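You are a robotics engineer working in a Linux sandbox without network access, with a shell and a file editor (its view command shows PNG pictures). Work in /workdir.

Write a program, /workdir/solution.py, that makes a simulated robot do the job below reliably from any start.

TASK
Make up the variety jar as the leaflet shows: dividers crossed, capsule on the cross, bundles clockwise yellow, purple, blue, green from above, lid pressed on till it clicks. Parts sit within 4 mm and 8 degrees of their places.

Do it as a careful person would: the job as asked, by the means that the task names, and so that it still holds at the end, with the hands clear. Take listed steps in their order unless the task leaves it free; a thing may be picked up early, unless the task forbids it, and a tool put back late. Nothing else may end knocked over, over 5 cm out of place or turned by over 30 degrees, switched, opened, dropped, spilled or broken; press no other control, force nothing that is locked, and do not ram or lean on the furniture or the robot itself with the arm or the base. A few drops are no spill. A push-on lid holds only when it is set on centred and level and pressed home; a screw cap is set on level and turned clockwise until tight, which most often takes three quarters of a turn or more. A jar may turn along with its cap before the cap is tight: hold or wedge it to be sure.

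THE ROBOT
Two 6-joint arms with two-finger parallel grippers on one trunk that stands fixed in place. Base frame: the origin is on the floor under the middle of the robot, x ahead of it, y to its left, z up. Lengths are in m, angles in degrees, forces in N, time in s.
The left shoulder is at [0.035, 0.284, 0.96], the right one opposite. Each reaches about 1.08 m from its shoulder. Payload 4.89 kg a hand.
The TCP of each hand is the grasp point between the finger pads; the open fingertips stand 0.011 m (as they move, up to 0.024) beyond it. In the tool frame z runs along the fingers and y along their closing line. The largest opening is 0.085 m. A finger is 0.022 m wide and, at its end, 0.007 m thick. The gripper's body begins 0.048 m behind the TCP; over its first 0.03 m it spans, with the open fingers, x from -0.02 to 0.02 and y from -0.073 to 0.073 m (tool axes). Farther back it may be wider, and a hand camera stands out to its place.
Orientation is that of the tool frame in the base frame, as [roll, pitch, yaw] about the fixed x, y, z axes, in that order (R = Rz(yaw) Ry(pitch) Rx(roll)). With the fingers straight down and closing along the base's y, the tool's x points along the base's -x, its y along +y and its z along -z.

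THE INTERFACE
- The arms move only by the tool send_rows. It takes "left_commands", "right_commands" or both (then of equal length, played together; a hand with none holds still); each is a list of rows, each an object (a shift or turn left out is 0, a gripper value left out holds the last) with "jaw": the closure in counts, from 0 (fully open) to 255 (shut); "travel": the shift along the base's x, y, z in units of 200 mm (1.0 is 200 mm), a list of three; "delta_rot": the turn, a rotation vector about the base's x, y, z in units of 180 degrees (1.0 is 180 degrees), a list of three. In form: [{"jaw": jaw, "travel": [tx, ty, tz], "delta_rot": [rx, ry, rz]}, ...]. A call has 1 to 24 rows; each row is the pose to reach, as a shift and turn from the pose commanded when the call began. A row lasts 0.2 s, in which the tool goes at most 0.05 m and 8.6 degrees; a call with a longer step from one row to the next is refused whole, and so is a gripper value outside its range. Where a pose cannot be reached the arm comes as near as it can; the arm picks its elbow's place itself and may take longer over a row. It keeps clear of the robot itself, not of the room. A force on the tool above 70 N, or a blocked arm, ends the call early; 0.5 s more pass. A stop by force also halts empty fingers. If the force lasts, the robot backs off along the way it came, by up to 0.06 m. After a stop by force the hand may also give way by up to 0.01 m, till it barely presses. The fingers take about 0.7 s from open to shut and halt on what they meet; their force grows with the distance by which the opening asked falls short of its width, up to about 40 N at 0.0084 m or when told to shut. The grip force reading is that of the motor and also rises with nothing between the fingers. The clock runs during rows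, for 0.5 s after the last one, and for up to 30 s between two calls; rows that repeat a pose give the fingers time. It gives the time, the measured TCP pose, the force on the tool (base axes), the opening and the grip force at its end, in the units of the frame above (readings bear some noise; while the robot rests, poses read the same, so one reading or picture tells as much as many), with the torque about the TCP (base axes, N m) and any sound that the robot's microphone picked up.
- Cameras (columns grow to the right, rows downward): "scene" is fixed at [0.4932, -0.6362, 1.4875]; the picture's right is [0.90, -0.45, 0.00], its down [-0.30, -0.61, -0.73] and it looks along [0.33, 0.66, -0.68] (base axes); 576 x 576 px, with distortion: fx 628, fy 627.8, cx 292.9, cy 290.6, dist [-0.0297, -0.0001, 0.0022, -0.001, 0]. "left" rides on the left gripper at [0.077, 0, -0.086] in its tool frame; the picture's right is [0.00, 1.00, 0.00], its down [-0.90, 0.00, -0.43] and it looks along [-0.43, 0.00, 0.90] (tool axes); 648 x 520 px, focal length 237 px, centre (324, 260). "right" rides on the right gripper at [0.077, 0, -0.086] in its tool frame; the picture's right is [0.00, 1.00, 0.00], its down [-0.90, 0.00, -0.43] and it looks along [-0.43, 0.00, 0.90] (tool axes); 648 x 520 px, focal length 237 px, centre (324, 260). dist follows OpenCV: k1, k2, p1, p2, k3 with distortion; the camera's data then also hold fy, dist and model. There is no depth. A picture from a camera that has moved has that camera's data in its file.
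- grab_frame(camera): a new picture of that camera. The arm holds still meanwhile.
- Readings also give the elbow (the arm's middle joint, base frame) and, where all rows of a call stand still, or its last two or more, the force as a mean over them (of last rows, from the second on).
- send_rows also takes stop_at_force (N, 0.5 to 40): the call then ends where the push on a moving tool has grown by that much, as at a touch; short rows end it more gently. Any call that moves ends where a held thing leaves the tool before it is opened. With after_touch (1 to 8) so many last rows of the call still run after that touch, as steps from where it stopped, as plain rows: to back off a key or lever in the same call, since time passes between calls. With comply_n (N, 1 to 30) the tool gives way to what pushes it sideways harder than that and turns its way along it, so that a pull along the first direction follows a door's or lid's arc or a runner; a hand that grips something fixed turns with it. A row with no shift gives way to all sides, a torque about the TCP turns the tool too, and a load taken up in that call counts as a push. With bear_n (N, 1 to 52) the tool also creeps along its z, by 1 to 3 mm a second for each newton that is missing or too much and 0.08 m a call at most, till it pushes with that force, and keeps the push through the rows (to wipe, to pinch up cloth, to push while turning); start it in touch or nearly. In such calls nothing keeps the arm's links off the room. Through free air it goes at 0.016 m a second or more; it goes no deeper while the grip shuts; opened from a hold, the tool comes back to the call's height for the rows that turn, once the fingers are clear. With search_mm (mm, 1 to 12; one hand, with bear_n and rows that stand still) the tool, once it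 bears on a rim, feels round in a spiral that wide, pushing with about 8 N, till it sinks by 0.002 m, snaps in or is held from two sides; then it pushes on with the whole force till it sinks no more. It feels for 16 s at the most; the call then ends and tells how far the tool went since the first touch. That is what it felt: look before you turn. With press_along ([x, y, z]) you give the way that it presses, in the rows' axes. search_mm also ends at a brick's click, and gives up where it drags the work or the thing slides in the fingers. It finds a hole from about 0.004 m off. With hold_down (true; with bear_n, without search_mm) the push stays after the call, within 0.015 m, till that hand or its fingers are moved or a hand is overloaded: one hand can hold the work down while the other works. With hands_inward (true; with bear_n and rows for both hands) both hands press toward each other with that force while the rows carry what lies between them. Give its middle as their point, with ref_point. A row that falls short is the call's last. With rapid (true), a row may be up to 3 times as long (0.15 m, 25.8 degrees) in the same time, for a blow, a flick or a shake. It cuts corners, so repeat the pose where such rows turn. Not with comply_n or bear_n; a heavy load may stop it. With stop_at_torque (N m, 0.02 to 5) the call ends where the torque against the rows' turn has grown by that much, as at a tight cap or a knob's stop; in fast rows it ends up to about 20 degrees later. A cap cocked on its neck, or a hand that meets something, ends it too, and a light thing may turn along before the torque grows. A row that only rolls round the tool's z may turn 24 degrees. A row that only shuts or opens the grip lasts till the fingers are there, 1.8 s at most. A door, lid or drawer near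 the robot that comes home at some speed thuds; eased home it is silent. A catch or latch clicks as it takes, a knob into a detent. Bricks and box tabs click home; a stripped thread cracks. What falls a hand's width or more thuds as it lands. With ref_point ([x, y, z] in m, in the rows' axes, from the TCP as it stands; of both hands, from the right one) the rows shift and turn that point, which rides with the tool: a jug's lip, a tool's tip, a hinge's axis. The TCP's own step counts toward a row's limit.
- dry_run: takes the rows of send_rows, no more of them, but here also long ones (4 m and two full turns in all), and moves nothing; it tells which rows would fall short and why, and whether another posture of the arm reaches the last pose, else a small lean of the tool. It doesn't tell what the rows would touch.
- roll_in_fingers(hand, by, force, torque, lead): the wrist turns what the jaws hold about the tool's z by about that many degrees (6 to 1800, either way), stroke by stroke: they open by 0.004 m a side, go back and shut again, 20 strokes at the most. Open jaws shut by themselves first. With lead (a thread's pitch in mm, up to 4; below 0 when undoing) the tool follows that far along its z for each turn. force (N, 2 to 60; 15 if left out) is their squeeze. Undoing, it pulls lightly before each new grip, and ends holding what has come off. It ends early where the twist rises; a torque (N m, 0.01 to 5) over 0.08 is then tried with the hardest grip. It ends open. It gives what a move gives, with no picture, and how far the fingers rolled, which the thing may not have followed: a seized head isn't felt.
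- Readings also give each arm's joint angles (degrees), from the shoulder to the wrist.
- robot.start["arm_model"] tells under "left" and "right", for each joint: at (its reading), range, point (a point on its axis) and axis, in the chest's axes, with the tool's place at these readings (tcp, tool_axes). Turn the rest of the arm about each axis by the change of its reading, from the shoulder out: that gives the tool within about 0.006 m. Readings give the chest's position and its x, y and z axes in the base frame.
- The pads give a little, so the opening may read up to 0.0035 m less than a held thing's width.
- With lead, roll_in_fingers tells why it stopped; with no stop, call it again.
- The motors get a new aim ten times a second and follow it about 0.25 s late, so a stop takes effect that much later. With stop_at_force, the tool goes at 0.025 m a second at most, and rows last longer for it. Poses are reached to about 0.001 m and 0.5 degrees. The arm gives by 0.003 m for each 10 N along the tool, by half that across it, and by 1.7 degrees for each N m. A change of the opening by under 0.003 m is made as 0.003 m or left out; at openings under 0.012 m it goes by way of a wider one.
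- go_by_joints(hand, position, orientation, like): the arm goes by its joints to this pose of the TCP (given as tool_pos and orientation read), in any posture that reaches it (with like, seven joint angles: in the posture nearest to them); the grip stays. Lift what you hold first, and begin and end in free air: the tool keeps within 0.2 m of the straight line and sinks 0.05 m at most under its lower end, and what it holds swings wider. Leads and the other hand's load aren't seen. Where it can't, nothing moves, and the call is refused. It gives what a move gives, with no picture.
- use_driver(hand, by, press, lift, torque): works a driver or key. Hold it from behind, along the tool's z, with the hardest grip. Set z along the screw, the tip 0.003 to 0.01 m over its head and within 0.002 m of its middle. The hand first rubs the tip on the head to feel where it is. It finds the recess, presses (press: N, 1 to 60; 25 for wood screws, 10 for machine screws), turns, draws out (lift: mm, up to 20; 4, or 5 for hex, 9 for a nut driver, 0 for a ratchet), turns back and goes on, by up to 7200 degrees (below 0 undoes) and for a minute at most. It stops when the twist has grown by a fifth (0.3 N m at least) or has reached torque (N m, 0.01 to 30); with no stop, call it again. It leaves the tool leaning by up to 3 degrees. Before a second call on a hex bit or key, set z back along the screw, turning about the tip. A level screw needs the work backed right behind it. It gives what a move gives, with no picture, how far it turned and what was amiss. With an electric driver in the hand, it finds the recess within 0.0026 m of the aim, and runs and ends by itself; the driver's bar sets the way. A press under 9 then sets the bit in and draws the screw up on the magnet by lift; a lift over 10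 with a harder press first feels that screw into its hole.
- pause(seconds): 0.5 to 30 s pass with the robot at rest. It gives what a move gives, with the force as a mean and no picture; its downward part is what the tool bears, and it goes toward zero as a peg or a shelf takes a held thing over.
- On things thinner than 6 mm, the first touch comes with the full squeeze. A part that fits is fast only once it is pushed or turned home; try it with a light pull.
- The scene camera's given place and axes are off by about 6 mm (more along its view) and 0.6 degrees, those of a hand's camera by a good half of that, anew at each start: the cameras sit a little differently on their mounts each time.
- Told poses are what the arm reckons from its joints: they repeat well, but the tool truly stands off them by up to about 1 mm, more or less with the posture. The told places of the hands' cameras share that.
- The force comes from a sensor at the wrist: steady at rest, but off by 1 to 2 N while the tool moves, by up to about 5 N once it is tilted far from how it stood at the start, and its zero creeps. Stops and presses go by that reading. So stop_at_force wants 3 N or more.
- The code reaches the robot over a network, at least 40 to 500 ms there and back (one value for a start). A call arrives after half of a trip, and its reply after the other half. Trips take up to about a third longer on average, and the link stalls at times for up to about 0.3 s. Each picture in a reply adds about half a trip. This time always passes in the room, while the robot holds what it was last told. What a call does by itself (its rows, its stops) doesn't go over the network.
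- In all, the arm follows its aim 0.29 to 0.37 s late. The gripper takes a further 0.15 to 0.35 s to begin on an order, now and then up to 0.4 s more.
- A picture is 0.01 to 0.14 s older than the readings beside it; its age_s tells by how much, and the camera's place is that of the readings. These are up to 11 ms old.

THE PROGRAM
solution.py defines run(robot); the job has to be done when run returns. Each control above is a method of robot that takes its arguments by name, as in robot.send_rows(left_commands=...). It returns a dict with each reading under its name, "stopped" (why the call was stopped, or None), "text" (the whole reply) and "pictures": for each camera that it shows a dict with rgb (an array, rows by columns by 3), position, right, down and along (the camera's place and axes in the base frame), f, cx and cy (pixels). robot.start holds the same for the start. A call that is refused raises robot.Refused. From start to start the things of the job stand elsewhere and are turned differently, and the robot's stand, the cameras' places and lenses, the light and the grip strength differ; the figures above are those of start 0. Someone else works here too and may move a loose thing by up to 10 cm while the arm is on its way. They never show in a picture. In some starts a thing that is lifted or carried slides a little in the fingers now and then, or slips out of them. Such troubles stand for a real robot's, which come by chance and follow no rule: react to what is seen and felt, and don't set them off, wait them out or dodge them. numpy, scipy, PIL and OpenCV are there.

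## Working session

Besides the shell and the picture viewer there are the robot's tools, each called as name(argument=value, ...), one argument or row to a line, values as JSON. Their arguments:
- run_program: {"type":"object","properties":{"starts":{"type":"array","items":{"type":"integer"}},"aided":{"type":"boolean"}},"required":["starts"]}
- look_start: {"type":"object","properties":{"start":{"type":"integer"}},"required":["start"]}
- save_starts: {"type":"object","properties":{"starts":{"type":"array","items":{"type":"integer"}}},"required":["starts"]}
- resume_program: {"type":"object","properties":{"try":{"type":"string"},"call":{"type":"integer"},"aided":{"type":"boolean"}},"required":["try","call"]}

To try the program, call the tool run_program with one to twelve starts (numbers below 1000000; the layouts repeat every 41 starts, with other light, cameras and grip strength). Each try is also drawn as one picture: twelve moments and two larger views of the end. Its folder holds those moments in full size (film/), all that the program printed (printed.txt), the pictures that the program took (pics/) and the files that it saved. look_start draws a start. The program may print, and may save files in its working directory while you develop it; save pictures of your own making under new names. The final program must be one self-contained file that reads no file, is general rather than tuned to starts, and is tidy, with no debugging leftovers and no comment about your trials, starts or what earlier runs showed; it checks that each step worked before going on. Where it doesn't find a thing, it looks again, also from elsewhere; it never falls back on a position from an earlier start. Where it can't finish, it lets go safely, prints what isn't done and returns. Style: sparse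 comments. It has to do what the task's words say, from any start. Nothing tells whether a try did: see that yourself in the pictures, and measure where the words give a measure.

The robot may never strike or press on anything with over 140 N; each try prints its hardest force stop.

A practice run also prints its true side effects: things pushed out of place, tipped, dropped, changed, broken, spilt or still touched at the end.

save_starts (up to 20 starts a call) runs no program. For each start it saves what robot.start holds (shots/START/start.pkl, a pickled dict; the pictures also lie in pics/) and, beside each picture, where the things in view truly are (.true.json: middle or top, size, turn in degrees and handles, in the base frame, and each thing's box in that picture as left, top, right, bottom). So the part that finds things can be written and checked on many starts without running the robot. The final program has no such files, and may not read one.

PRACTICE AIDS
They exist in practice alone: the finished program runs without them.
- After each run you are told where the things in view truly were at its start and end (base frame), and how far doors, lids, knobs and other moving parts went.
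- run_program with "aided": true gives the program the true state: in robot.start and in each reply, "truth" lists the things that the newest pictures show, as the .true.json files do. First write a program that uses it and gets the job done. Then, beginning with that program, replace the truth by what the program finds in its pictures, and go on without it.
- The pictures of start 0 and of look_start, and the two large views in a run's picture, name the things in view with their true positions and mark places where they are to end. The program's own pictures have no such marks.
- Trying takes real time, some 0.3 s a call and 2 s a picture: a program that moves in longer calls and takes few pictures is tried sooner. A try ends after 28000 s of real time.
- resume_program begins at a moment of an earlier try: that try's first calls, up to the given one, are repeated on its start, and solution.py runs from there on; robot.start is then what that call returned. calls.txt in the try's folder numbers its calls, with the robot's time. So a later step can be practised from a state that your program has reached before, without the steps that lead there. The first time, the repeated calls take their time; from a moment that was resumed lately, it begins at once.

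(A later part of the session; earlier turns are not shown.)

View /workdir/v/m0.png

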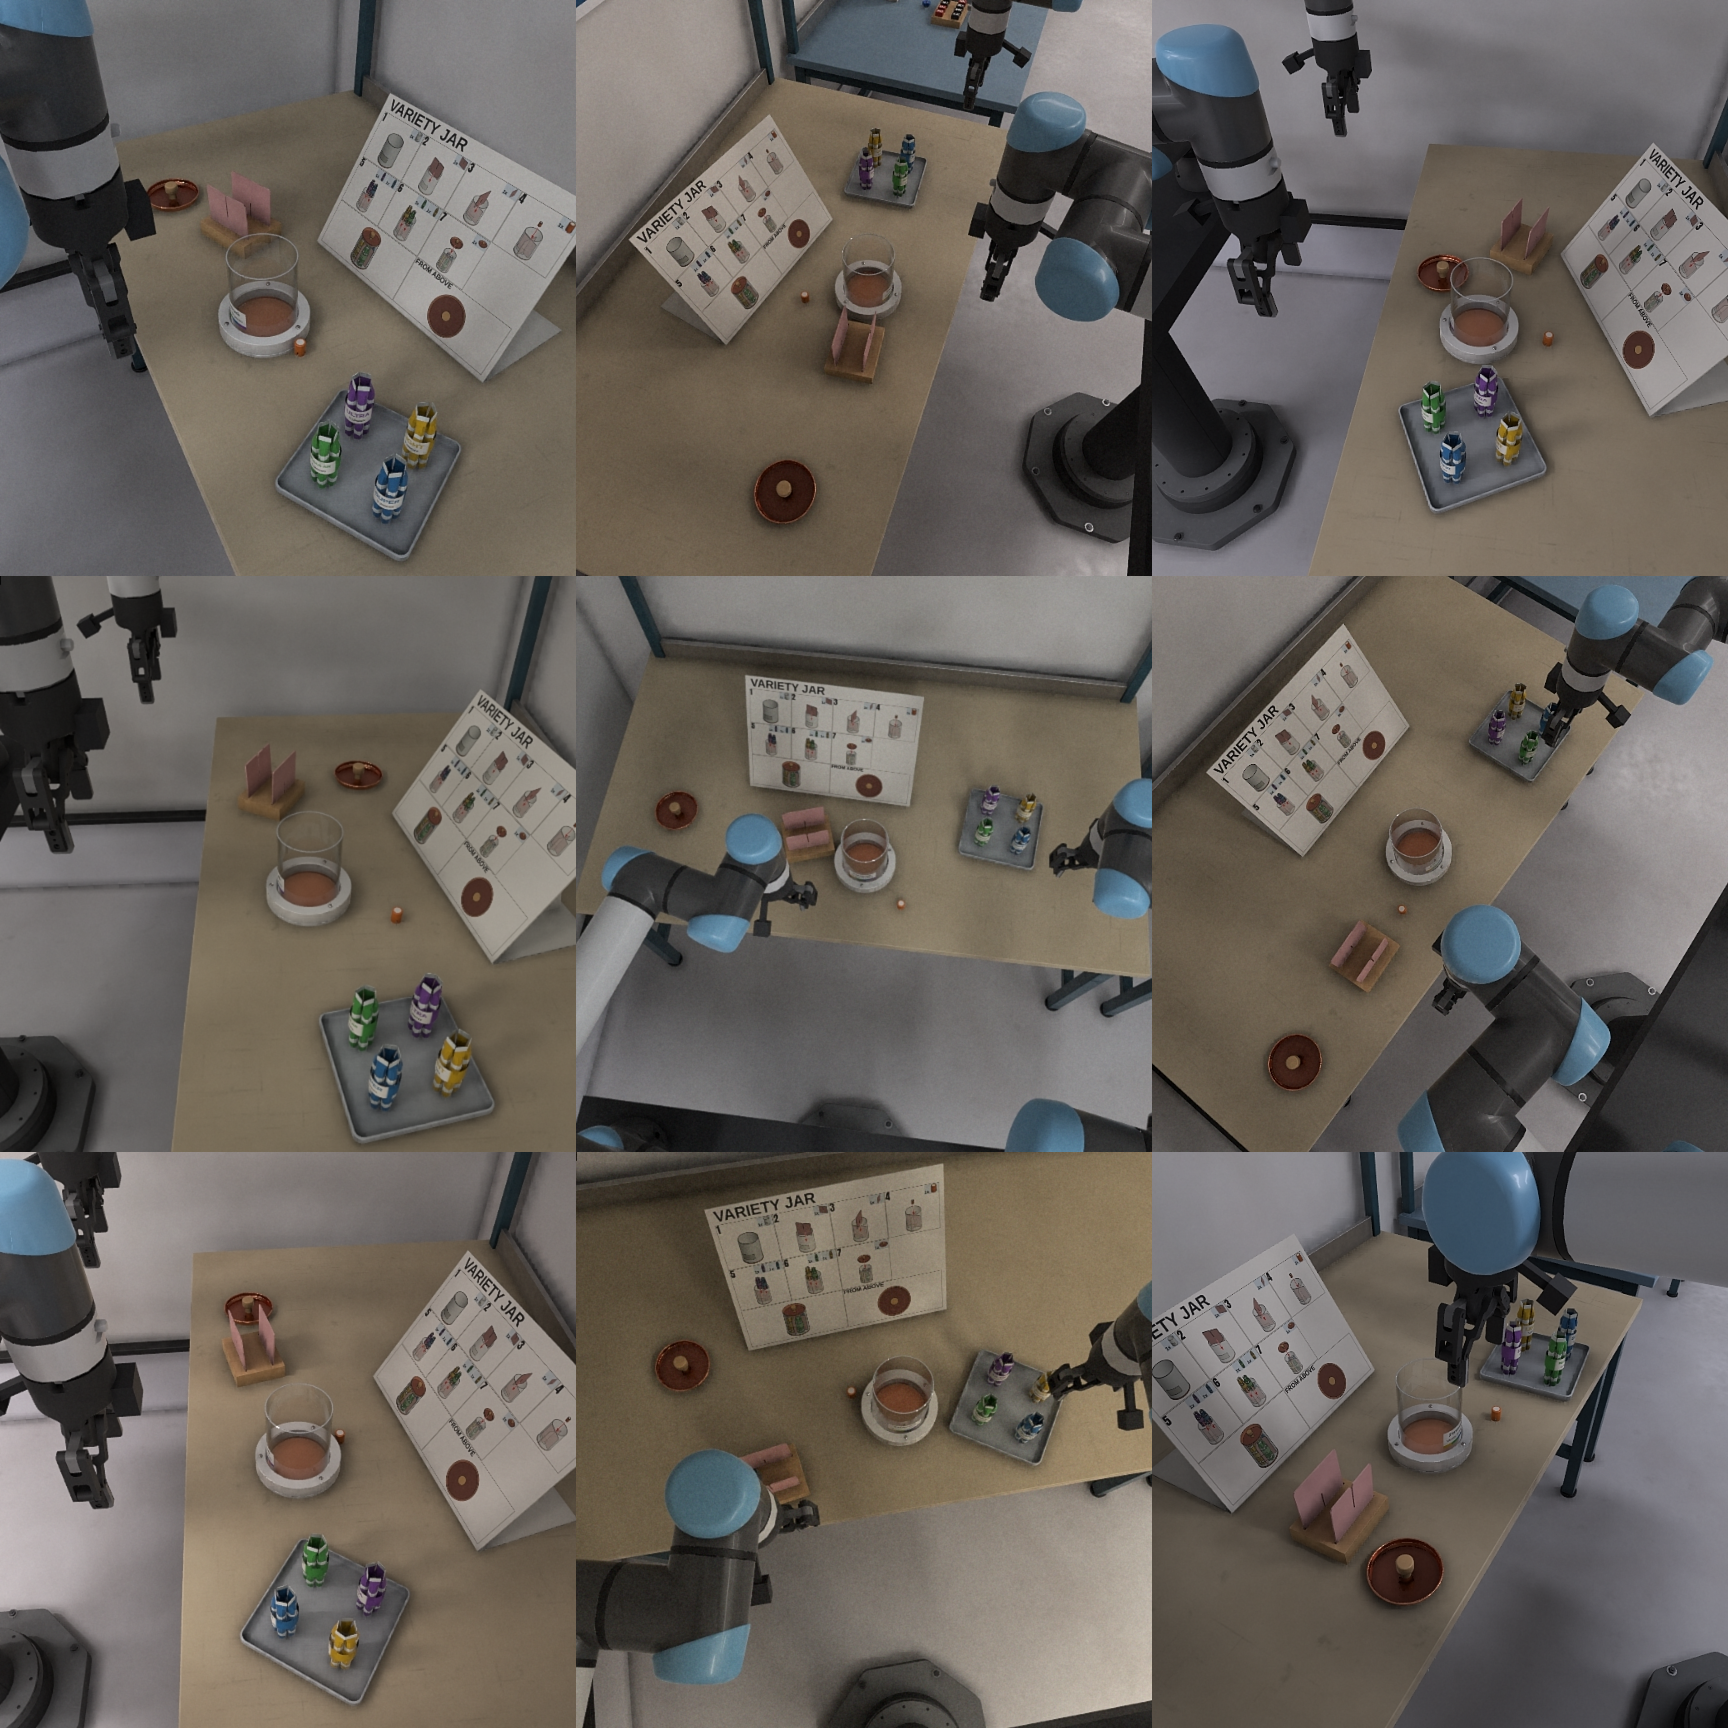

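View /workdir/v/leaf.png

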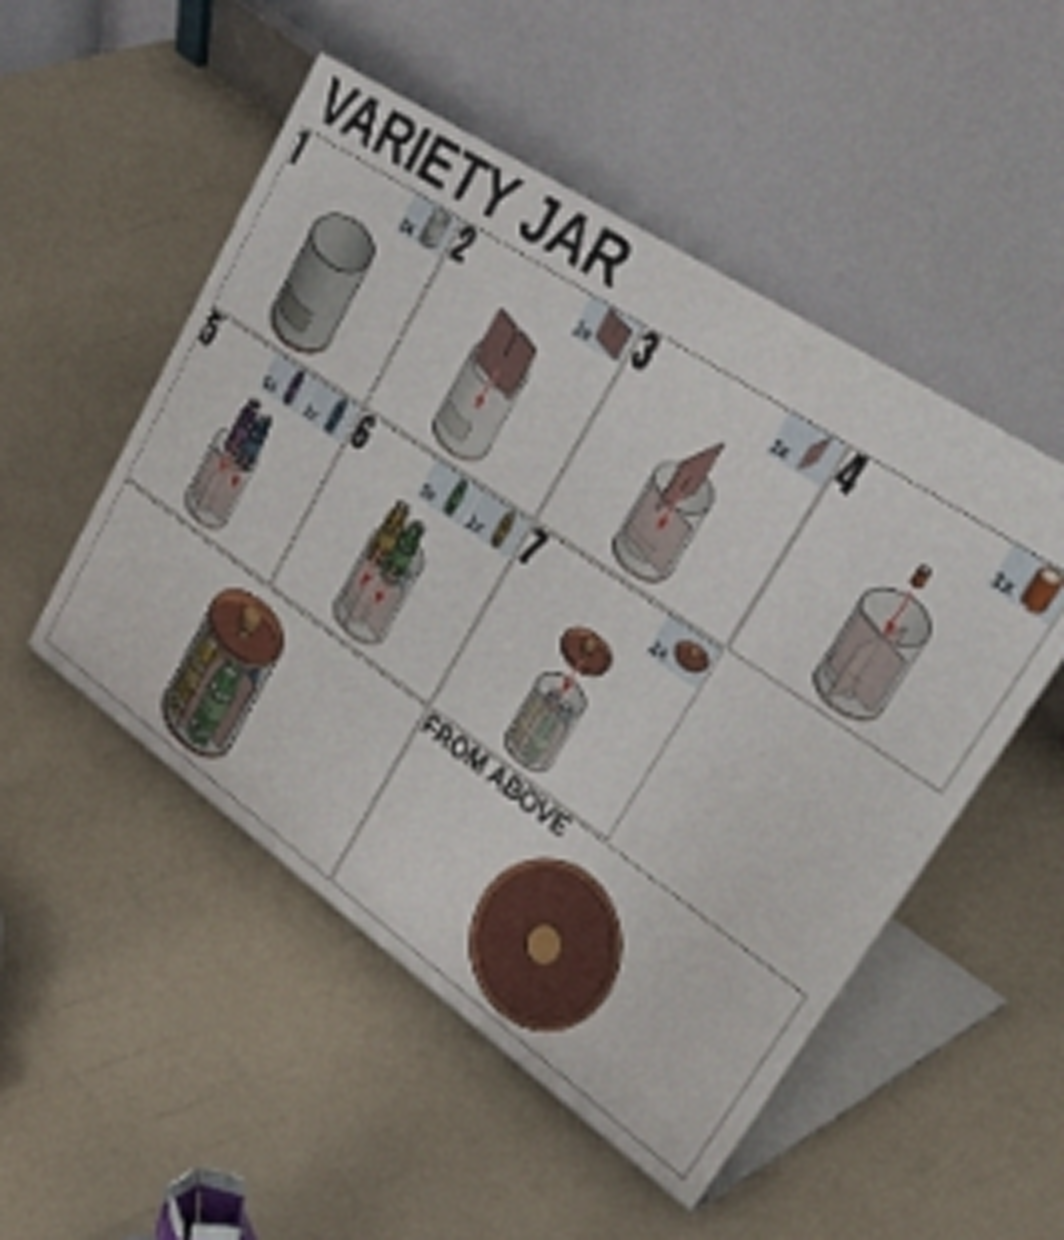

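```bash
cd /workdir; cat > summ.py <<'E'
import json,pickle,glob,os,numpy as np
for i in sorted(int(os.path.basename(p)) for p in glob.glob('shots/*')):
    th={}
    for c in ['scene','left','right']:
        for t in json.load(open(f'shots/{i}/pics/000_{c}.true.json'))['things']:
            th[(t['name'],tuple(t['centre']))]=t
    d=pickle.load(open(f'shots/{i}/start.pkl','rb'))
    def g(n): return [t for k,t in sorted(th.items()) if n in k[0]]
    def s(n): 
        a=g(n)
        if not a: return '   -   '
        return '(%.2f %.2f %.3f)'%(*np.mean([t['centre'][:2] for t in a],0),a[0]['foot_top_z'][0])
    print(i,'jar',s('jar'),'div',s('slotted'),g('slotted')[0]['yaw'],'cap',s('capsule'),'lid',s('lid'),'bun',s('small'),'L',d['left_tool_pos'],'R',d['right_tool_pos'],d['chest position'][2],round(d['left']['f'] if 'left' in d else d['pictures']['left']['f']), 'dist' in d['pictures']['left'])
E
python3 summ.py
```

```text
0 jar (0.78 0.03 0.746) div (0.83 0.27 0.748) -68.0 cap (0.80 -0.05 0.740) lid (0.75 0.45 0.740) bun (0.79 -0.28 0.744) L [0.5249, 0.1965, 1.0981] R [0.5211, -0.2052, 1.0886] 0.96 237 False
1 jar (0.78 0.08 0.746) div (0.75 0.23 0.748) -83.0 cap (0.90 0.15 0.740) lid (0.77 0.54 0.740) bun (0.86 -0.29 0.744) L [0.5291, 0.1844, 1.0756] R [0.6701, -0.2989, 1.0494] 0.96 237 False
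2 jar (0.78 0.03 0.746) div (0.85 0.28 0.748) -114.0 cap (0.91 0.02 0.740) lid (0.69 0.18 0.740) bun (0.78 -0.20 0.744) L [0.5035, 0.2468, 1.0622] R [0.53, -0.1826, 1.0617] 0.9599 237 False
3 jar (0.78 0.03 0.746) div (0.72 0.33 0.748) -120.0 cap (0.92 -0.04 0.740) lid (0.91 0.41 0.740) bun (0.88 -0.31 0.744) L [0.5192, 0.2105, 1.0655] R [0.5073, -0.2379, 1.1262] 0.9599 237 False
4 jar (0.78 0.03 0.746) div (0.82 0.18 0.748) -72.0 cap (0.68 -0.07 0.740) lid (0.86 0.53 0.740) bun (0.91 -0.30 0.744) L [0.5374, 0.1589, 1.1062] R [0.6529, -0.3932, 1.1209] 0.96 237 False
5 jar (0.78 0.03 0.746) div (0.73 0.29 0.748) -86.0 cap (0.72 0.16 0.740) lid (0.70 0.54 0.740) bun (0.76 -0.36 0.744) L [0.5182, 0.2133, 1.1098] R [0.6416, -0.2648, 1.0457] 0.96 237 False
6 jar (0.78 0.13 0.746) div (0.71 0.40 0.748) -77.0 cap (0.86 0.18 0.740) lid (0.71 0.57 0.740) bun (0.79 -0.16 0.744) L [0.4985, 0.2574, 1.1204] R [0.5478, -0.1164, 1.0897] 0.96 237 False
7 jar (0.78 -0.07 0.746) div (0.67 0.20 0.748) -81.0 cap (0.82 0.02 0.740) lid (0.94 0.35 0.740) bun (0.74 -0.29 0.744) L [0.5342, 0.1693, 1.0961] R [0.674, -0.329, 1.0284] 0.9601 237 False
8 jar (0.78 0.08 0.746) div (0.80 0.30 0.748) -88.0 cap (0.70 -0.04 0.740) lid (0.67 0.33 0.740) bun (0.70 -0.23 0.744) L [0.6271, 0.2183, 1.0749] R [0.6612, -0.2613, 1.0239] 0.9598 237 False
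9 jar (0.88 -0.02 0.746) div (0.93 0.16 0.748) -79.0 cap (0.82 0.25 0.740) lid (0.97 0.44 0.740) bun (0.90 -0.37 0.744) L [0.6839, 0.2737, 1.0345] R [0.5791, -0.3197, 1.0225] 0.9599 237 False
10 jar (0.78 0.08 0.746) div (0.87 0.23 0.748) -88.0 cap (0.67 0.16 0.740) lid (0.69 0.43 0.740) bun (0.75 -0.18 0.744) L [0.6581, 0.2748, 1.0682] R [0.5226, -0.2027, 1.1159] 0.96 237 False
11 jar    -    div (0.84 0.21 0.748) -78.0 cap (0.88 -0.02 0.740) lid (0.76 0.37 0.740) bun (0.73 -0.26 0.744) L [0.5292, 0.1851, 1.1231] R [0.6575, -0.3763, 1.0977] 0.9599 237 False
12 jar (0.78 0.03 0.746) div (0.83 0.30 0.748) -109.0 cap (0.62 -0.04 0.740) lid (0.87 0.47 0.740) bun (0.88 -0.30 0.744) L [0.5627, 0.1994, 1.1068] R [0.6074, -0.2921, 1.0288] 0.9601 237 False
13 jar (0.78 -0.07 0.746) div (0.68 0.09 0.748) -83.0 cap (0.90 -0.18 0.740) lid (0.94 0.35 0.740) bun (0.78 -0.41 0.744) L [0.5582, 0.0516, 1.0375] R [0.4932, -0.3932, 1.038] 0.96 237 False
14 jar (0.82 -0.02 0.746) div (0.85 0.21 0.748) -114.0 cap (0.73 0.06 0.740) lid (0.80 0.40 0.740) bun (0.76 -0.32 0.744) L [0.5298, 0.1825, 1.0317] R [0.6641, -0.3834, 1.0924] 0.96 237 False
15 jar (0.78 0.13 0.746) div (0.89 0.34 0.748) -107.0 cap (0.79 0.29 0.740) lid (0.83 0.66 0.740) bun (0.82 -0.21 0.744) L [0.4911, 0.2697, 1.0822] R [0.5444, -0.1329, 1.0954] 0.9598 237 False
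16 jar (0.82 0.08 0.746) div (0.75 0.22 0.748) -68.0 cap (0.71 0.07 0.740) lid (0.78 0.55 0.740) bun (0.78 -0.29 0.744) L [0.5502, 0.2354, 1.0989] R [0.4887, -0.2758, 1.0759] 0.9601 237 False
17 jar    -    div (0.81 0.07 0.748) -92.0 cap (0.79 0.35 0.740) lid (0.67 0.24 0.740) bun (0.80 -0.40 0.744) L [0.6263, 0.2318, 1.1103] R [0.6274, -0.4132, 1.1165] 0.9599 237 False
18 jar    -    div (0.86 0.24 0.748) -52.0 cap (0.69 0.14 0.740) lid (0.90 0.54 0.740) bun (0.82 -0.27 0.744) L [0.5176, 0.2147, 1.1084] R [0.5469, -0.2697, 1.0657] 0.9599 237 False
19 jar (0.82 0.08 0.746) div (0.86 0.36 0.748) -111.0 cap (0.91 0.07 0.740) lid (0.69 0.28 0.740) bun (0.87 -0.30 0.744) L [0.6825, 0.277, 1.0412] R [0.5026, -0.2476, 1.0997] 0.9599 237 False
```

```bash
cd /workdir; cat > lib0.py <<'E'
import numpy as np, cv2, pickle
from scipy.spatial.transform import Rotation as Rot

def down(yaw=0., lean=0.):
    return Rot.from_euler('z', yaw, degrees=True) * Rot.from_euler('y', -lean, degrees=True) * Rot.from_euler('y', 180, degrees=True)

class Arm:
    def __init__(s, robot, side, st):
        s.r, s.side, s.st = robot, side, st
    @property
    def p(s): return np.array(s.st['last'][s.side+'_tool_pos'])
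    @property
    def R(s): return Rot.from_euler('xyz', s.st['last'][s.side+'_orientation'], degrees=True)
    @property
    def F(s): return np.array(s.st['last'][s.side+'_force'])
    @property
    def gap(s): return s.st['last'][s.side+'_finger_gap']
    def send(s, rows, **k):
        o = s.r.send_rows(**{s.side+'_commands': rows}, **k)
        s.st['last'] = o
        return o
    def go(s, p=None, R=None, step=0.04, turn=8., jaw=None, **k):
        p = s.p if p is None else np.array(p, float)
        R = s.R if R is None else R
        while True:
            d = p - s.p; rv = (R*s.R.inv()).as_rotvec(degrees=True)
            n = max(1, int(np.ceil(max(np.linalg.norm(d)/step, np.linalg.norm(rv)/turn))))
            rows = [dict(travel=(d*i/n/0.2).tolist(), delta_rot=(rv*i/n/180).tolist()) for i in range(1, min(n,24)+1)]
            if jaw is not None:
                for r in rows: r['jaw'] = jaw
            o = s.send(rows, **k)
            if n <= 24 or o['stopped']: return o
    def jaw(s, j):
        return s.send([dict(jaw=j)])
    def pic(s, name=None):
        o = s.r.grab_frame(camera=s.side)
        if name:
            pickle.dump(dict(pic=o['pictures'][s.side], p=s.p, R=s.R.as_matrix(), gap=s.gap, truth=o.get('truth')), open(name+'.pkl','wb'))
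        return o
E
cat lib0.py > solution.py; cat >> solution.py <<'E'

def run(robot):
    st = dict(last=robot.start)
    L, R = Arm(robot,'left',st), Arm(robot,'right',st)
    T = robot.start['truth']
    print(T)
    o = R.go([0.5,-0.45,1.09], down())
    print(o['text']); print(o.keys(), o['pictures'].keys())
    for i,(p,r) in enumerate([([0.85,0.10,1.02],down(0,50)),([0.90,0.10,1.05],down(0,60)),([0.90,0.0,1.05],down(0,60)),([0.93,0.16,1.08],down(0,60)),([0.93,0.05,1.08],down(0,60)),([0.93,0.05,1.0],down(0,60))]):
        o = L.go(p, r, stop_at_force=None) if False else L.go(p, r)
        print(o['text'])
        o = L.pic(f'leaf{i}')
    print(o['text'])
    L.go([0.75,0.1,1.05],down())
    for i,(p,r) in enumerate([([0.85,0.03,0.96],down(0)),([0.80,0.03,0.93],down(0)),([0.80,0.26,0.93],down(22)),([0.76,0.24,0.88],down(22,20)),([0.80,0.448,0.9],down(0)),([0.79,0.448,0.80],down(0)),([0.75,0.448,0.80],down(0))]):
        o = L.go(p, r); print(o['stopped'], L.p, p)
        L.pic(f'l{i}')
    L.go([0.7,0.448,1.0])
    for i,(p,r) in enumerate([([0.85,-0.28,0.96],down(0)),([0.80,-0.267,0.88],down(0)),([0.75,-0.267,0.88],down(0)),([0.80,-0.1,0.95],down(0)),([0.85,-0.12,0.82],down(0))]):
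        o = R.go(p, r); print(o['stopped'], R.p, p)
        R.pic(f'r{i}')
    R.go([0.85,-0.12,1.0])
E
python3 - <<'E'
import json,numpy as np
c=json.load(open('/workdir/shots/0/pics/000_scene.json'))
def ray(u,v): return np.array(c['along'])+np.array(c['right'])*(u-c['cx'])/c['f']+np.array(c['down'])*(v-c['cy'])/c['f']
for u,v in [(318,241),(483,381),(560,330)]:
    r=ray(u,v); print(np.array(c['position'])+r*(0.74-c['position'][2])/r[2])
r=ray(390,93)
for z in [0.9,0.95,1.0,1.05]: print(np.array(c['position'])+r*(z-c['position'][2])/r[2])
E
```

```text
[0.95882375 0.19145699 0.74      ]
[ 1.02152572 -0.22183718  0.74      ]
[ 1.20348159 -0.19319807  0.74      ]
[1.22867706 0.38648005 0.9       ]
[1.16608326 0.29944345 0.95      ]
[1.10348947 0.21240685 1.        ]
[1.04089568 0.12537025 1.05      ]
```

```bash
cd /workdir; cat lib0.py > solution.py; cat >> solution.py <<'E'

def run(robot):
    st = dict(last=robot.start)
    L, R = Arm(robot,'left',st), Arm(robot,'right',st)
    T = robot.start['truth']
    print(T)
    o = R.go([0.5,-0.5,1.09], down())
    print(o['text']); print(o.keys(), o['pictures'].keys())
    BL=np.array([0.9588,0.1915,0.74]); e=np.array([0.15,-0.989,0]); u=np.array([0.485,0.0735,0.872]); n=np.array([-0.862,-0.131,0.49])
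    L.go([0.85,0.15,1.1],down(8.6,60))
    for i,(a,b) in enumerate([(0.06,0.28),(0.16,0.28),(0.26,0.28),(0.34,0.28),(0.26,0.22),(0.16,0.22),(0.06,0.22)]):
        o = L.go(BL+a*e+b*u+0.035*n, down(8.6,60))
        print(o['stopped'], L.p, BL+a*e+b*u+0.035*n)
        o = L.pic(f'leaf{i}')
    o = L.go(BL+0.1*e+0.22*u+0.035*n, down(8.6,40)); L.pic('leaf7')
    print(o['text'])
    L.go([0.85,0.15,1.1],down(8.6,50))
    L.go([0.75,0.1,1.05],down())
    for i,(p,r) in enumerate([([0.85,0.03,0.96],down(0)),([0.80,0.03,0.93],down(0)),([0.80,0.26,0.93],down(22)),([0.78,0.25,0.88],down(22,20)),([0.80,0.448,0.9],down(0)),([0.83,0.448,0.80],down(0)),([0.75,0.448,0.80],down(0))]):
        o = L.go(p, r); print(o['stopped'], L.p, p)
        L.pic(f'l{i}')
    L.go([0.7,0.448,1.0])
    for i,(p,r) in enumerate([([0.85,-0.28,0.96],down(0)),([0.80,-0.267,0.89],down(0)),([0.75,-0.267,0.89],down(0)),([0.80,-0.1,0.95],down(0)),([0.87,-0.07,0.92],down(0))]):
        o = R.go(p, r); print(o['stopped'], R.p, p)
        R.pic(f'r{i}')
    R.go([0.85,-0.12,1.0])
E
```

```text
(no output)
```

run_program(
  starts=[0],
  aided=true,
)

```text
start 0: the program ran to its end; ended at 49 s after 46 calls; force stops 0; side effects: none; picture: runs/003_start0/film.png
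truly, at the start (base frame, m): slotted divider middle [0.807, 0.26, 0.798], turned -68.0 degrees; slotted divider middle [0.862, 0.282, 0.798], turned -68.0 degrees; drying capsule middle [0.799, -0.052, 0.752], turned 126.0 degrees; small bundle middle [0.85, -0.297, 0.799], turned -73.0 degrees; small bundle middle [0.726, -0.267, 0.799], turned -61.0 degrees; small bundle middle [0.773, -0.344, 0.799], turned -49.0 degrees; small bundle middle [0.803, -0.22, 0.799], turned -37.0 degrees; knobbed copper lid middle [0.754, 0.448, 0.757], turned 8.0 degrees; variety jar middle [0.775, 0.03, 0.817], turned -90.0 degrees; bundle tray middle [0.788, -0.282, 0.748], turned -58.0 degrees
truly, at the end (base frame, m): slotted divider middle [0.807, 0.26, 0.798], turned -68.0 degrees; slotted divider middle [0.862, 0.282, 0.798], turned -68.0 degrees; drying capsule middle [0.799, -0.052, 0.752], turned 126.0 degrees; small bundle middle [0.85, -0.297, 0.799], turned -73.0 degrees; small bundle middle [0.726, -0.267, 0.799], turned -61.0 degrees; small bundle middle [0.773, -0.344, 0.799], turned -49.0 degrees; small bundle middle [0.803, -0.22, 0.799], turned -37.0 degrees; knobbed copper lid middle [0.754, 0.448, 0.757], turned 8.0 degrees; variety jar middle [0.775, 0.03, 0.817], turned -90.0 degrees; leaflet middle [1.082, -0.01, 0.873], turned -81.0 degrees; bundle tray middle [0.788, -0.282, 0.748], turned -58.0 degrees; divider stand middle [0.835, 0.271, 0.755], turned -68.0 degrees
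rasp_force: 0.1
right_joint angles: [-27.9, -8.5, 0.0, 105.5, 96.9, 89.7, -27.9]
right_elbow: [0.0081, -0.3849, 1.3801]
right joints allow a turn about the tool's z of: [200.0, -140.0]
chest position: [-0.0001, -0.0, 0.96]
chest axes: [[1.0, -0.0001, 0.0], [0.0001, 1.0, -0.0001], [0.0, 0.0001, 1.0]]
dict_keys(['stopped', 'text', 't', 'left_tool_pos', 'left_orientation', 'left_force', 'left_moment', 'left_finger_gap', 'left_grasp_force', 'left_joint angles', 'left_elbow', 'right_tool_pos', 'right_orientation', 'right_force', 'right_moment', 'right_finger_gap', 'right_grasp_force', 'right_joint angles', 'right_elbow', "right joints allow a turn about the tool's z of", 'chest position', 'chest axes', 'truth', 'pictures']) dict_keys([])
None [1.0741 0.1479 1.0009] [1.07343  0.148155 1.00131 ]
None [1.0775 0.1157 1.0006] [1.08843  0.049255 1.00131 ]
None [1.0765 0.1134 1.0012] [ 1.10343  -0.049645  1.00131 ]
None [1.0757 0.1116 1.0013] [ 1.11543  -0.128765  1.00131 ]
None [1.0745 0.1075 0.9991] [ 1.07433  -0.054055  0.94899 ]
None [1.0677 0.0875 0.9822] [1.05933  0.044845 0.94899 ]
None [1.0447 0.1424 0.9496] [1.04433  0.143745 0.94899 ]
t: 16.9
left_tool_pos: [1.0488, 0.1068, 0.9491]
left_orientation: [180.0, 41.1, -171.5]
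left_force: [0.7, -0.3, 1.8]
left_moment: [0.0, 0.24, 0.0]
left_finger_gap: 0.0852
left_grasp_force: 0.1
left_joint angles: [13.4, 81.2, 0.0, 2.5, 122.6, 104.2, 16.9]
left_elbow: [0.4671, 0.316, 1.0248]
right_tool_pos: [0.4999, -0.4999, 1.0902]
right_orientation: [179.9, 0.0, 180.0]
right_force: [-0.5, 0.0, 0.1]
right_moment: [0.0, -0.07, 0.0]
right_finger_gap: 0.0852
right_grasp_force: 0.0
right_joint angles: [-27.8, -8.4, 0.0, 105.5, 97.0, 89.9, -27.8]
right_elbow: [0.0081, -0.3849, 1.3801]
left joints allow a turn about the tool's z of: [190.0, -150.0]
chest position: [-0.0003, -0.0002, 0.96]
chest axes: [[1.0, 0.0, 0.0002], [0.0, 1.0, 0.0001], [-0.0002, -0.0001, 1.0]]
None [0.8505 0.0305 0.9606] [0.85, 0.03, 0.96]
None [0.7995 0.0299 0.9289] [0.8, 0.03, 0.93]
None [0.8005 0.2602 0.9301] [0.8, 0.26, 0.93]
None [0.7804 0.2498 0.8798] [0.78, 0.25, 0.88]
None [0.7993 0.4485 0.9009] [0.8, 0.448, 0.9]
None [0.8306 0.4469 0.7997] [0.83, 0.448, 0.8]
None [0.7495 0.4483 0.7995] [0.75, 0.448, 0.8]
None [ 0.8496 -0.2808  0.9603] [0.85, -0.28, 0.96]
None [ 0.8009 -0.2659  0.8894] [0.8, -0.267, 0.89]
None [ 0.7497 -0.267   0.8903] [0.75, -0.267, 0.89]
None [ 0.7999 -0.1001  0.9499] [0.8, -0.1, 0.95]
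None [ 0.8701 -0.0702  0.9202] [0.87, -0.07, 0.92]
```

```bash
cd /workdir; ls runs/003_start0 runs/003_start0/pics; cat runs/003_start0/calls.txt | head -20; head -c 1500 runs/003_start0/printed.txt; python3 -c "
import cv2,pickle,numpy as np
ims=[cv2.cvtColor(pickle.load(open(f'runs/003_start0/leaf{i}.pkl','rb'))['pic']['rgb'],cv2.COLOR_RGB2BGR)[::-1,::-1] for i in [0,1,6,7]]
cv2.imwrite('v/a.png',cv2.resize(np.vstack([np.hstack(ims[:2]),np.hstack(ims[2:])]),None,fx=1.4,fy=1.4,interpolation=cv2.INTER_CUBIC))
"
```

```text
runs/003_start0:
calls.txt
film
film.png
l0.pkl
l1.pkl
l2.pkl
l3.pkl
l4.pkl
l5.pkl
l6.pkl
leaf0.pkl
leaf1.pkl
leaf2.pkl
leaf3.pkl
leaf4.pkl
leaf5.pkl
leaf6.pkl
leaf7.pkl
pics
printed.txt
r0.pkl
r1.pkl
r2.pkl
r3.pkl
r4.pkl
solution.py

runs/003_start0/pics:
000_left.json
000_left.png
000_right.json
000_right.png
000_scene.json
000_scene.png
005_left.json
005_left.png
007_left.json
007_left.png
009_left.json
009_left.png
011_left.json
011_left.png
013_left.json
013_left.png
016_left.json
016_left.png
018_left.json
018_left.png
020_left.json
020_left.png
025_left.json
025_left.png
028_left.json
028_left.png
030_left.json
030_left.png
032_left.json
032_left.png
035_left.json
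035_left.png
037_left.json
037_left.png
039_left.json
039_left.png
043_right.json
043_right.png
046_right.json
046_right.png
048_right.json
048_right.png
050_right.json
050_right.png
053_right.json
053_right.png
1 2.4 s send_rows
2 4.9 s send_rows
3 7.2 s send_rows
4 7.2 s grab_frame
5 8.4 s send_rows
6 8.6 s grab_frame
7 9.5 s send_rows
8 9.6 s grab_frame
9 10.6 s send_rows
10 10.7 s grab_frame
11 11.7 s send_rows
12 11.8 s grab_frame
13 13.0 s send_rows
14 13.1 s grab_frame
15 15.2 s send_rows
16 15.3 s grab_frame
17 16.9 s send_rows
18 17.0 s grab_frame
19 19.3 s send_rows
20 22.3 s send_rows
[{'name': 'slotted divider', 'centre': [0.807, 0.26, 0.798], 'size': [0.101, 0.002, 0.101], 'yaw': -68.0, 'tilt': 2, 'foot_top_z': [0.748, 0.849]}, {'name': 'slotted divider', 'centre': [0.862, 0.282, 0.798], 'size': [0.101, 0.002, 0.101], 'yaw': -68.0, 'tilt': 178, 'foot_top_z': [0.748, 0.849]}, {'name': 'drying capsule', 'centre': [0.799, -0.052, 0.752], 'size': [0.018, 0.018, 0.024], 'yaw': 126.0, 'tilt': 0, 'foot_top_z': [0.74, 0.764]}, {'name': 'small bundle', 'centre': [0.85, -0.297, 0.799], 'size': [0.038, 0.038, 0.11], 'yaw': -73.0, 'tilt': 0, 'foot_top_z': [0.744, 0.854]}, {'name': 'small bundle', 'centre': [0.726, -0.267, 0.799], 'size': [0.038, 0.038, 0.11], 'yaw': -61.0, 'tilt': 0, 'foot_top_z': [0.744, 0.854]}, {'name': 'small bundle', 'centre': [0.773, -0.344, 0.799], 'size': [0.038, 0.038, 0.11], 'yaw': -49.0, 'tilt': 0, 'foot_top_z': [0.744, 0.854]}, {'name': 'small bundle', 'centre': [0.803, -0.22, 0.799], 'size': [0.038, 0.038, 0.11], 'yaw': -37.0, 'tilt': 0, 'foot_top_z': [0.744, 0.854]}, {'name': 'knobbed copper lid', 'centre': [0.754, 0.448, 0.757], 'size': [0.111, 0.111, 0.034], 'yaw': 8.0, 'tilt': 0, 'foot_top_z': [0.74, 0.774]}, {'name': 'variety jar', 'centre':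 [0.775, 0.03, 0.817], 'size': [0.109, 0.109, 0.142], 'yaw': -90.0, 'tilt': 0, 'foot_top_z': [0.746, 0.888]}, {'name': 'bundle tray', 'centre': [0.788, -0.282, 0.748], 'size': [0.19, 0.19, 0.016], 'yaw': -58.0, 'tilt': 0, 'foot_top_z': [0.74, 0.756]}]
t: 2.4
left_tool_pos: [0.5248, 0.1966, 1.098
```

View /workdir/v/a.png

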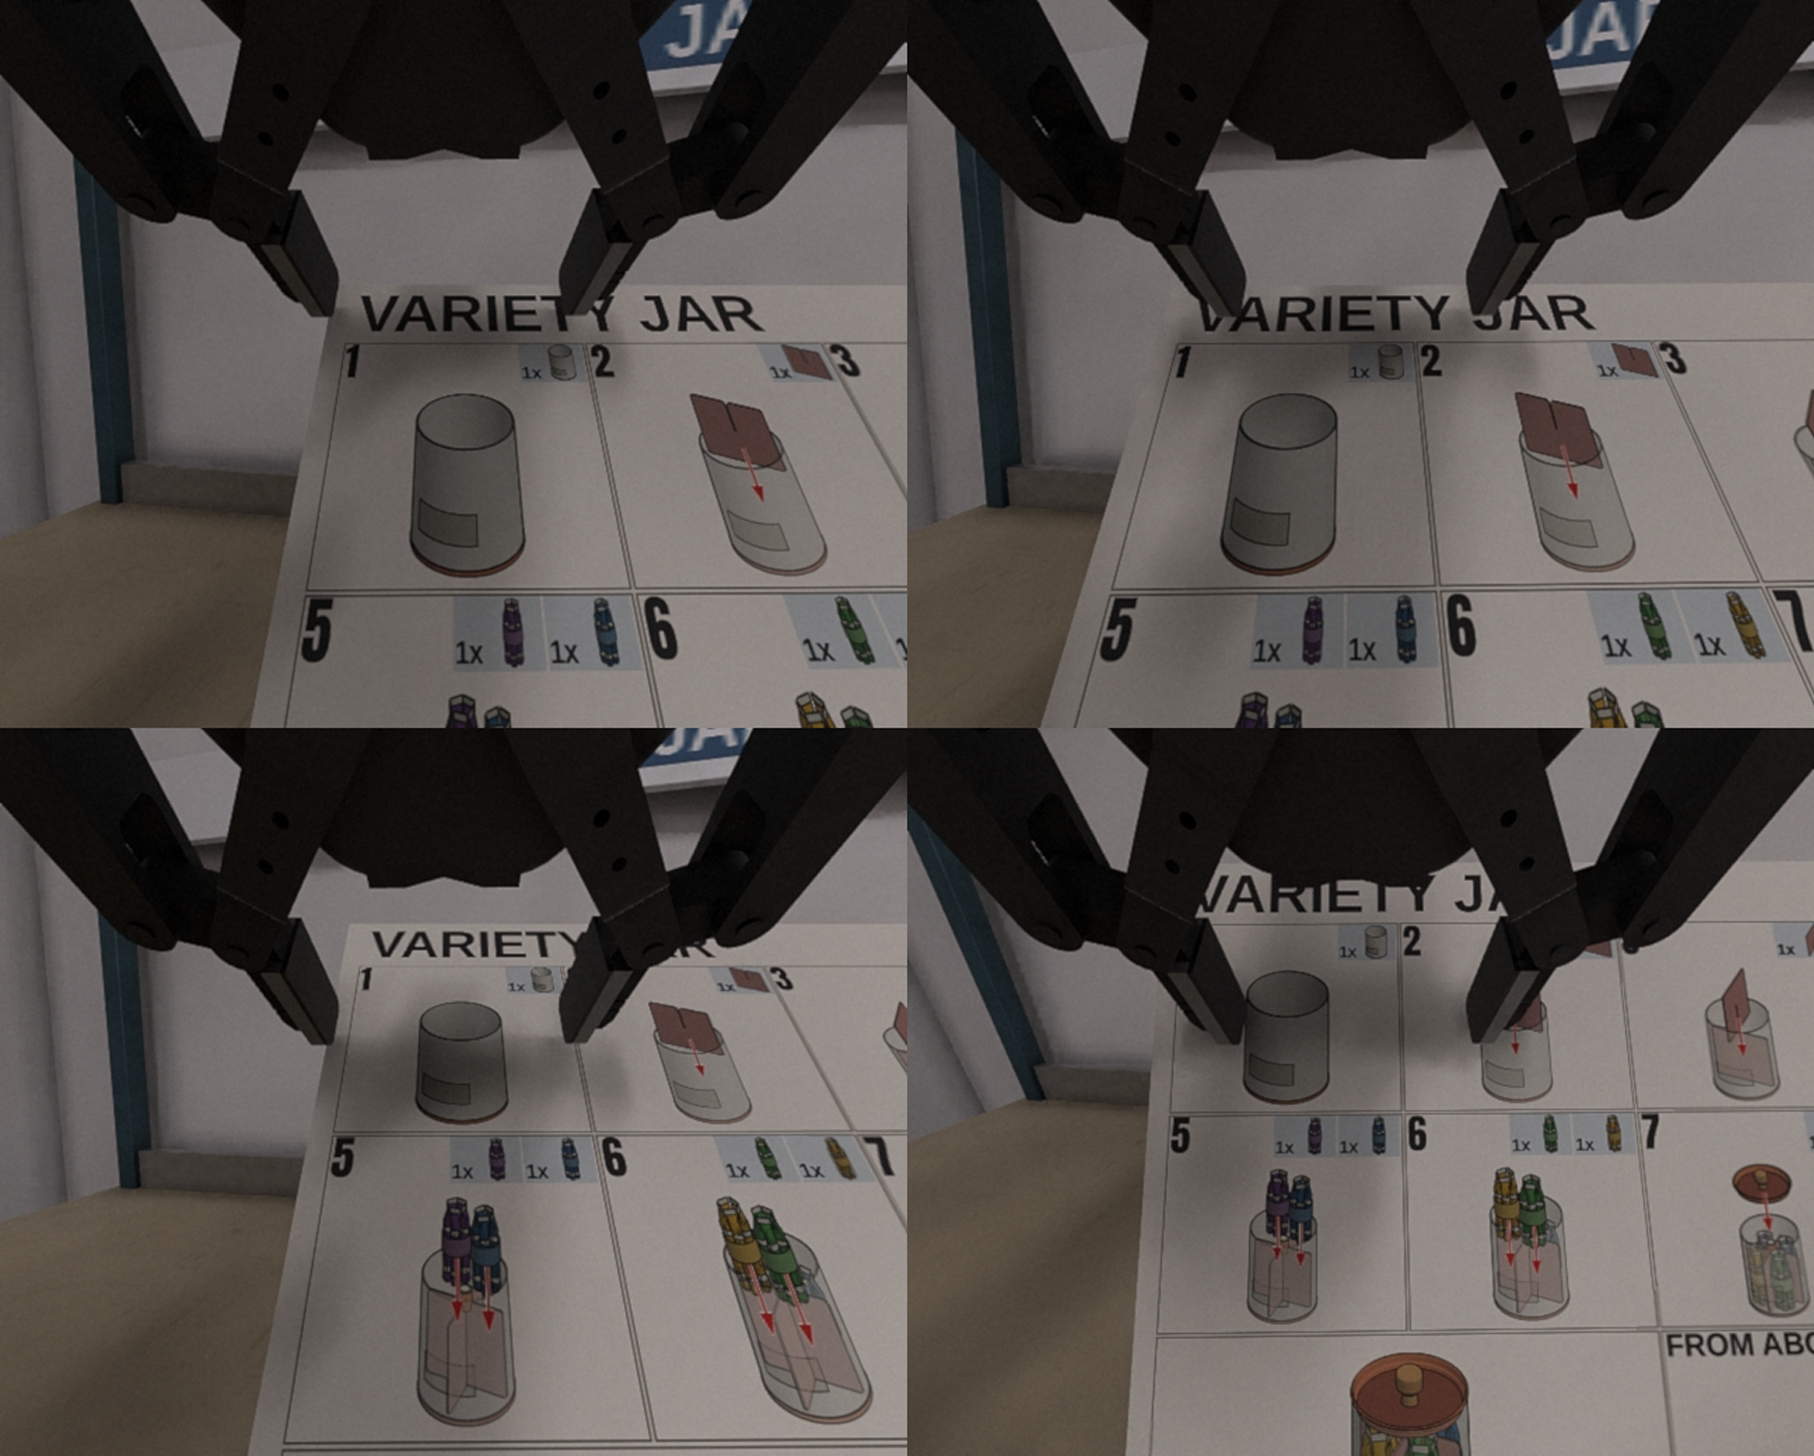

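```bash
cd /workdir; cat > mont.py <<'E'
import cv2,pickle,numpy as np,sys
def load(f):
    if f.endswith('.pkl'): return cv2.cvtColor(pickle.load(open(f,'rb'))['pic']['rgb'],cv2.COLOR_RGB2BGR)
    return cv2.imread(f)
def mont(files,out='v/a.png',crop=None,z=1.,cols=2,gain=1.):
    ims=[load(f) if isinstance(f,str) else f for f in files]
    if crop: ims=[i[crop[1]:crop[3],crop[0]:crop[2]] for i in ims]
    ims=[cv2.convertScaleAbs(cv2.resize(i,None,fx=z,fy=z,interpolation=cv2.INTER_CUBIC),alpha=gain) for i in ims]
    while len(ims)%cols: ims.append(ims[0]*0)
    cv2.imwrite(out,np.vstack([np.hstack(ims[i:i+cols]) for i in range(0,len(ims),cols)]))
E
python3 -c "
from mont import *
d='runs/003_start0/'
mont([d+f'l{i}.pkl' for i in [0,1,2,3]],'v/a.png',(140,40,500,360),2.5,gain=1.3)
mont([d+f for f in ['l5.pkl','l6.pkl','r1.pkl','r2.pkl']],'v/b.png',(140,40,500,360),2.5,gain=1.3)
"
```

```text
(no output)
```

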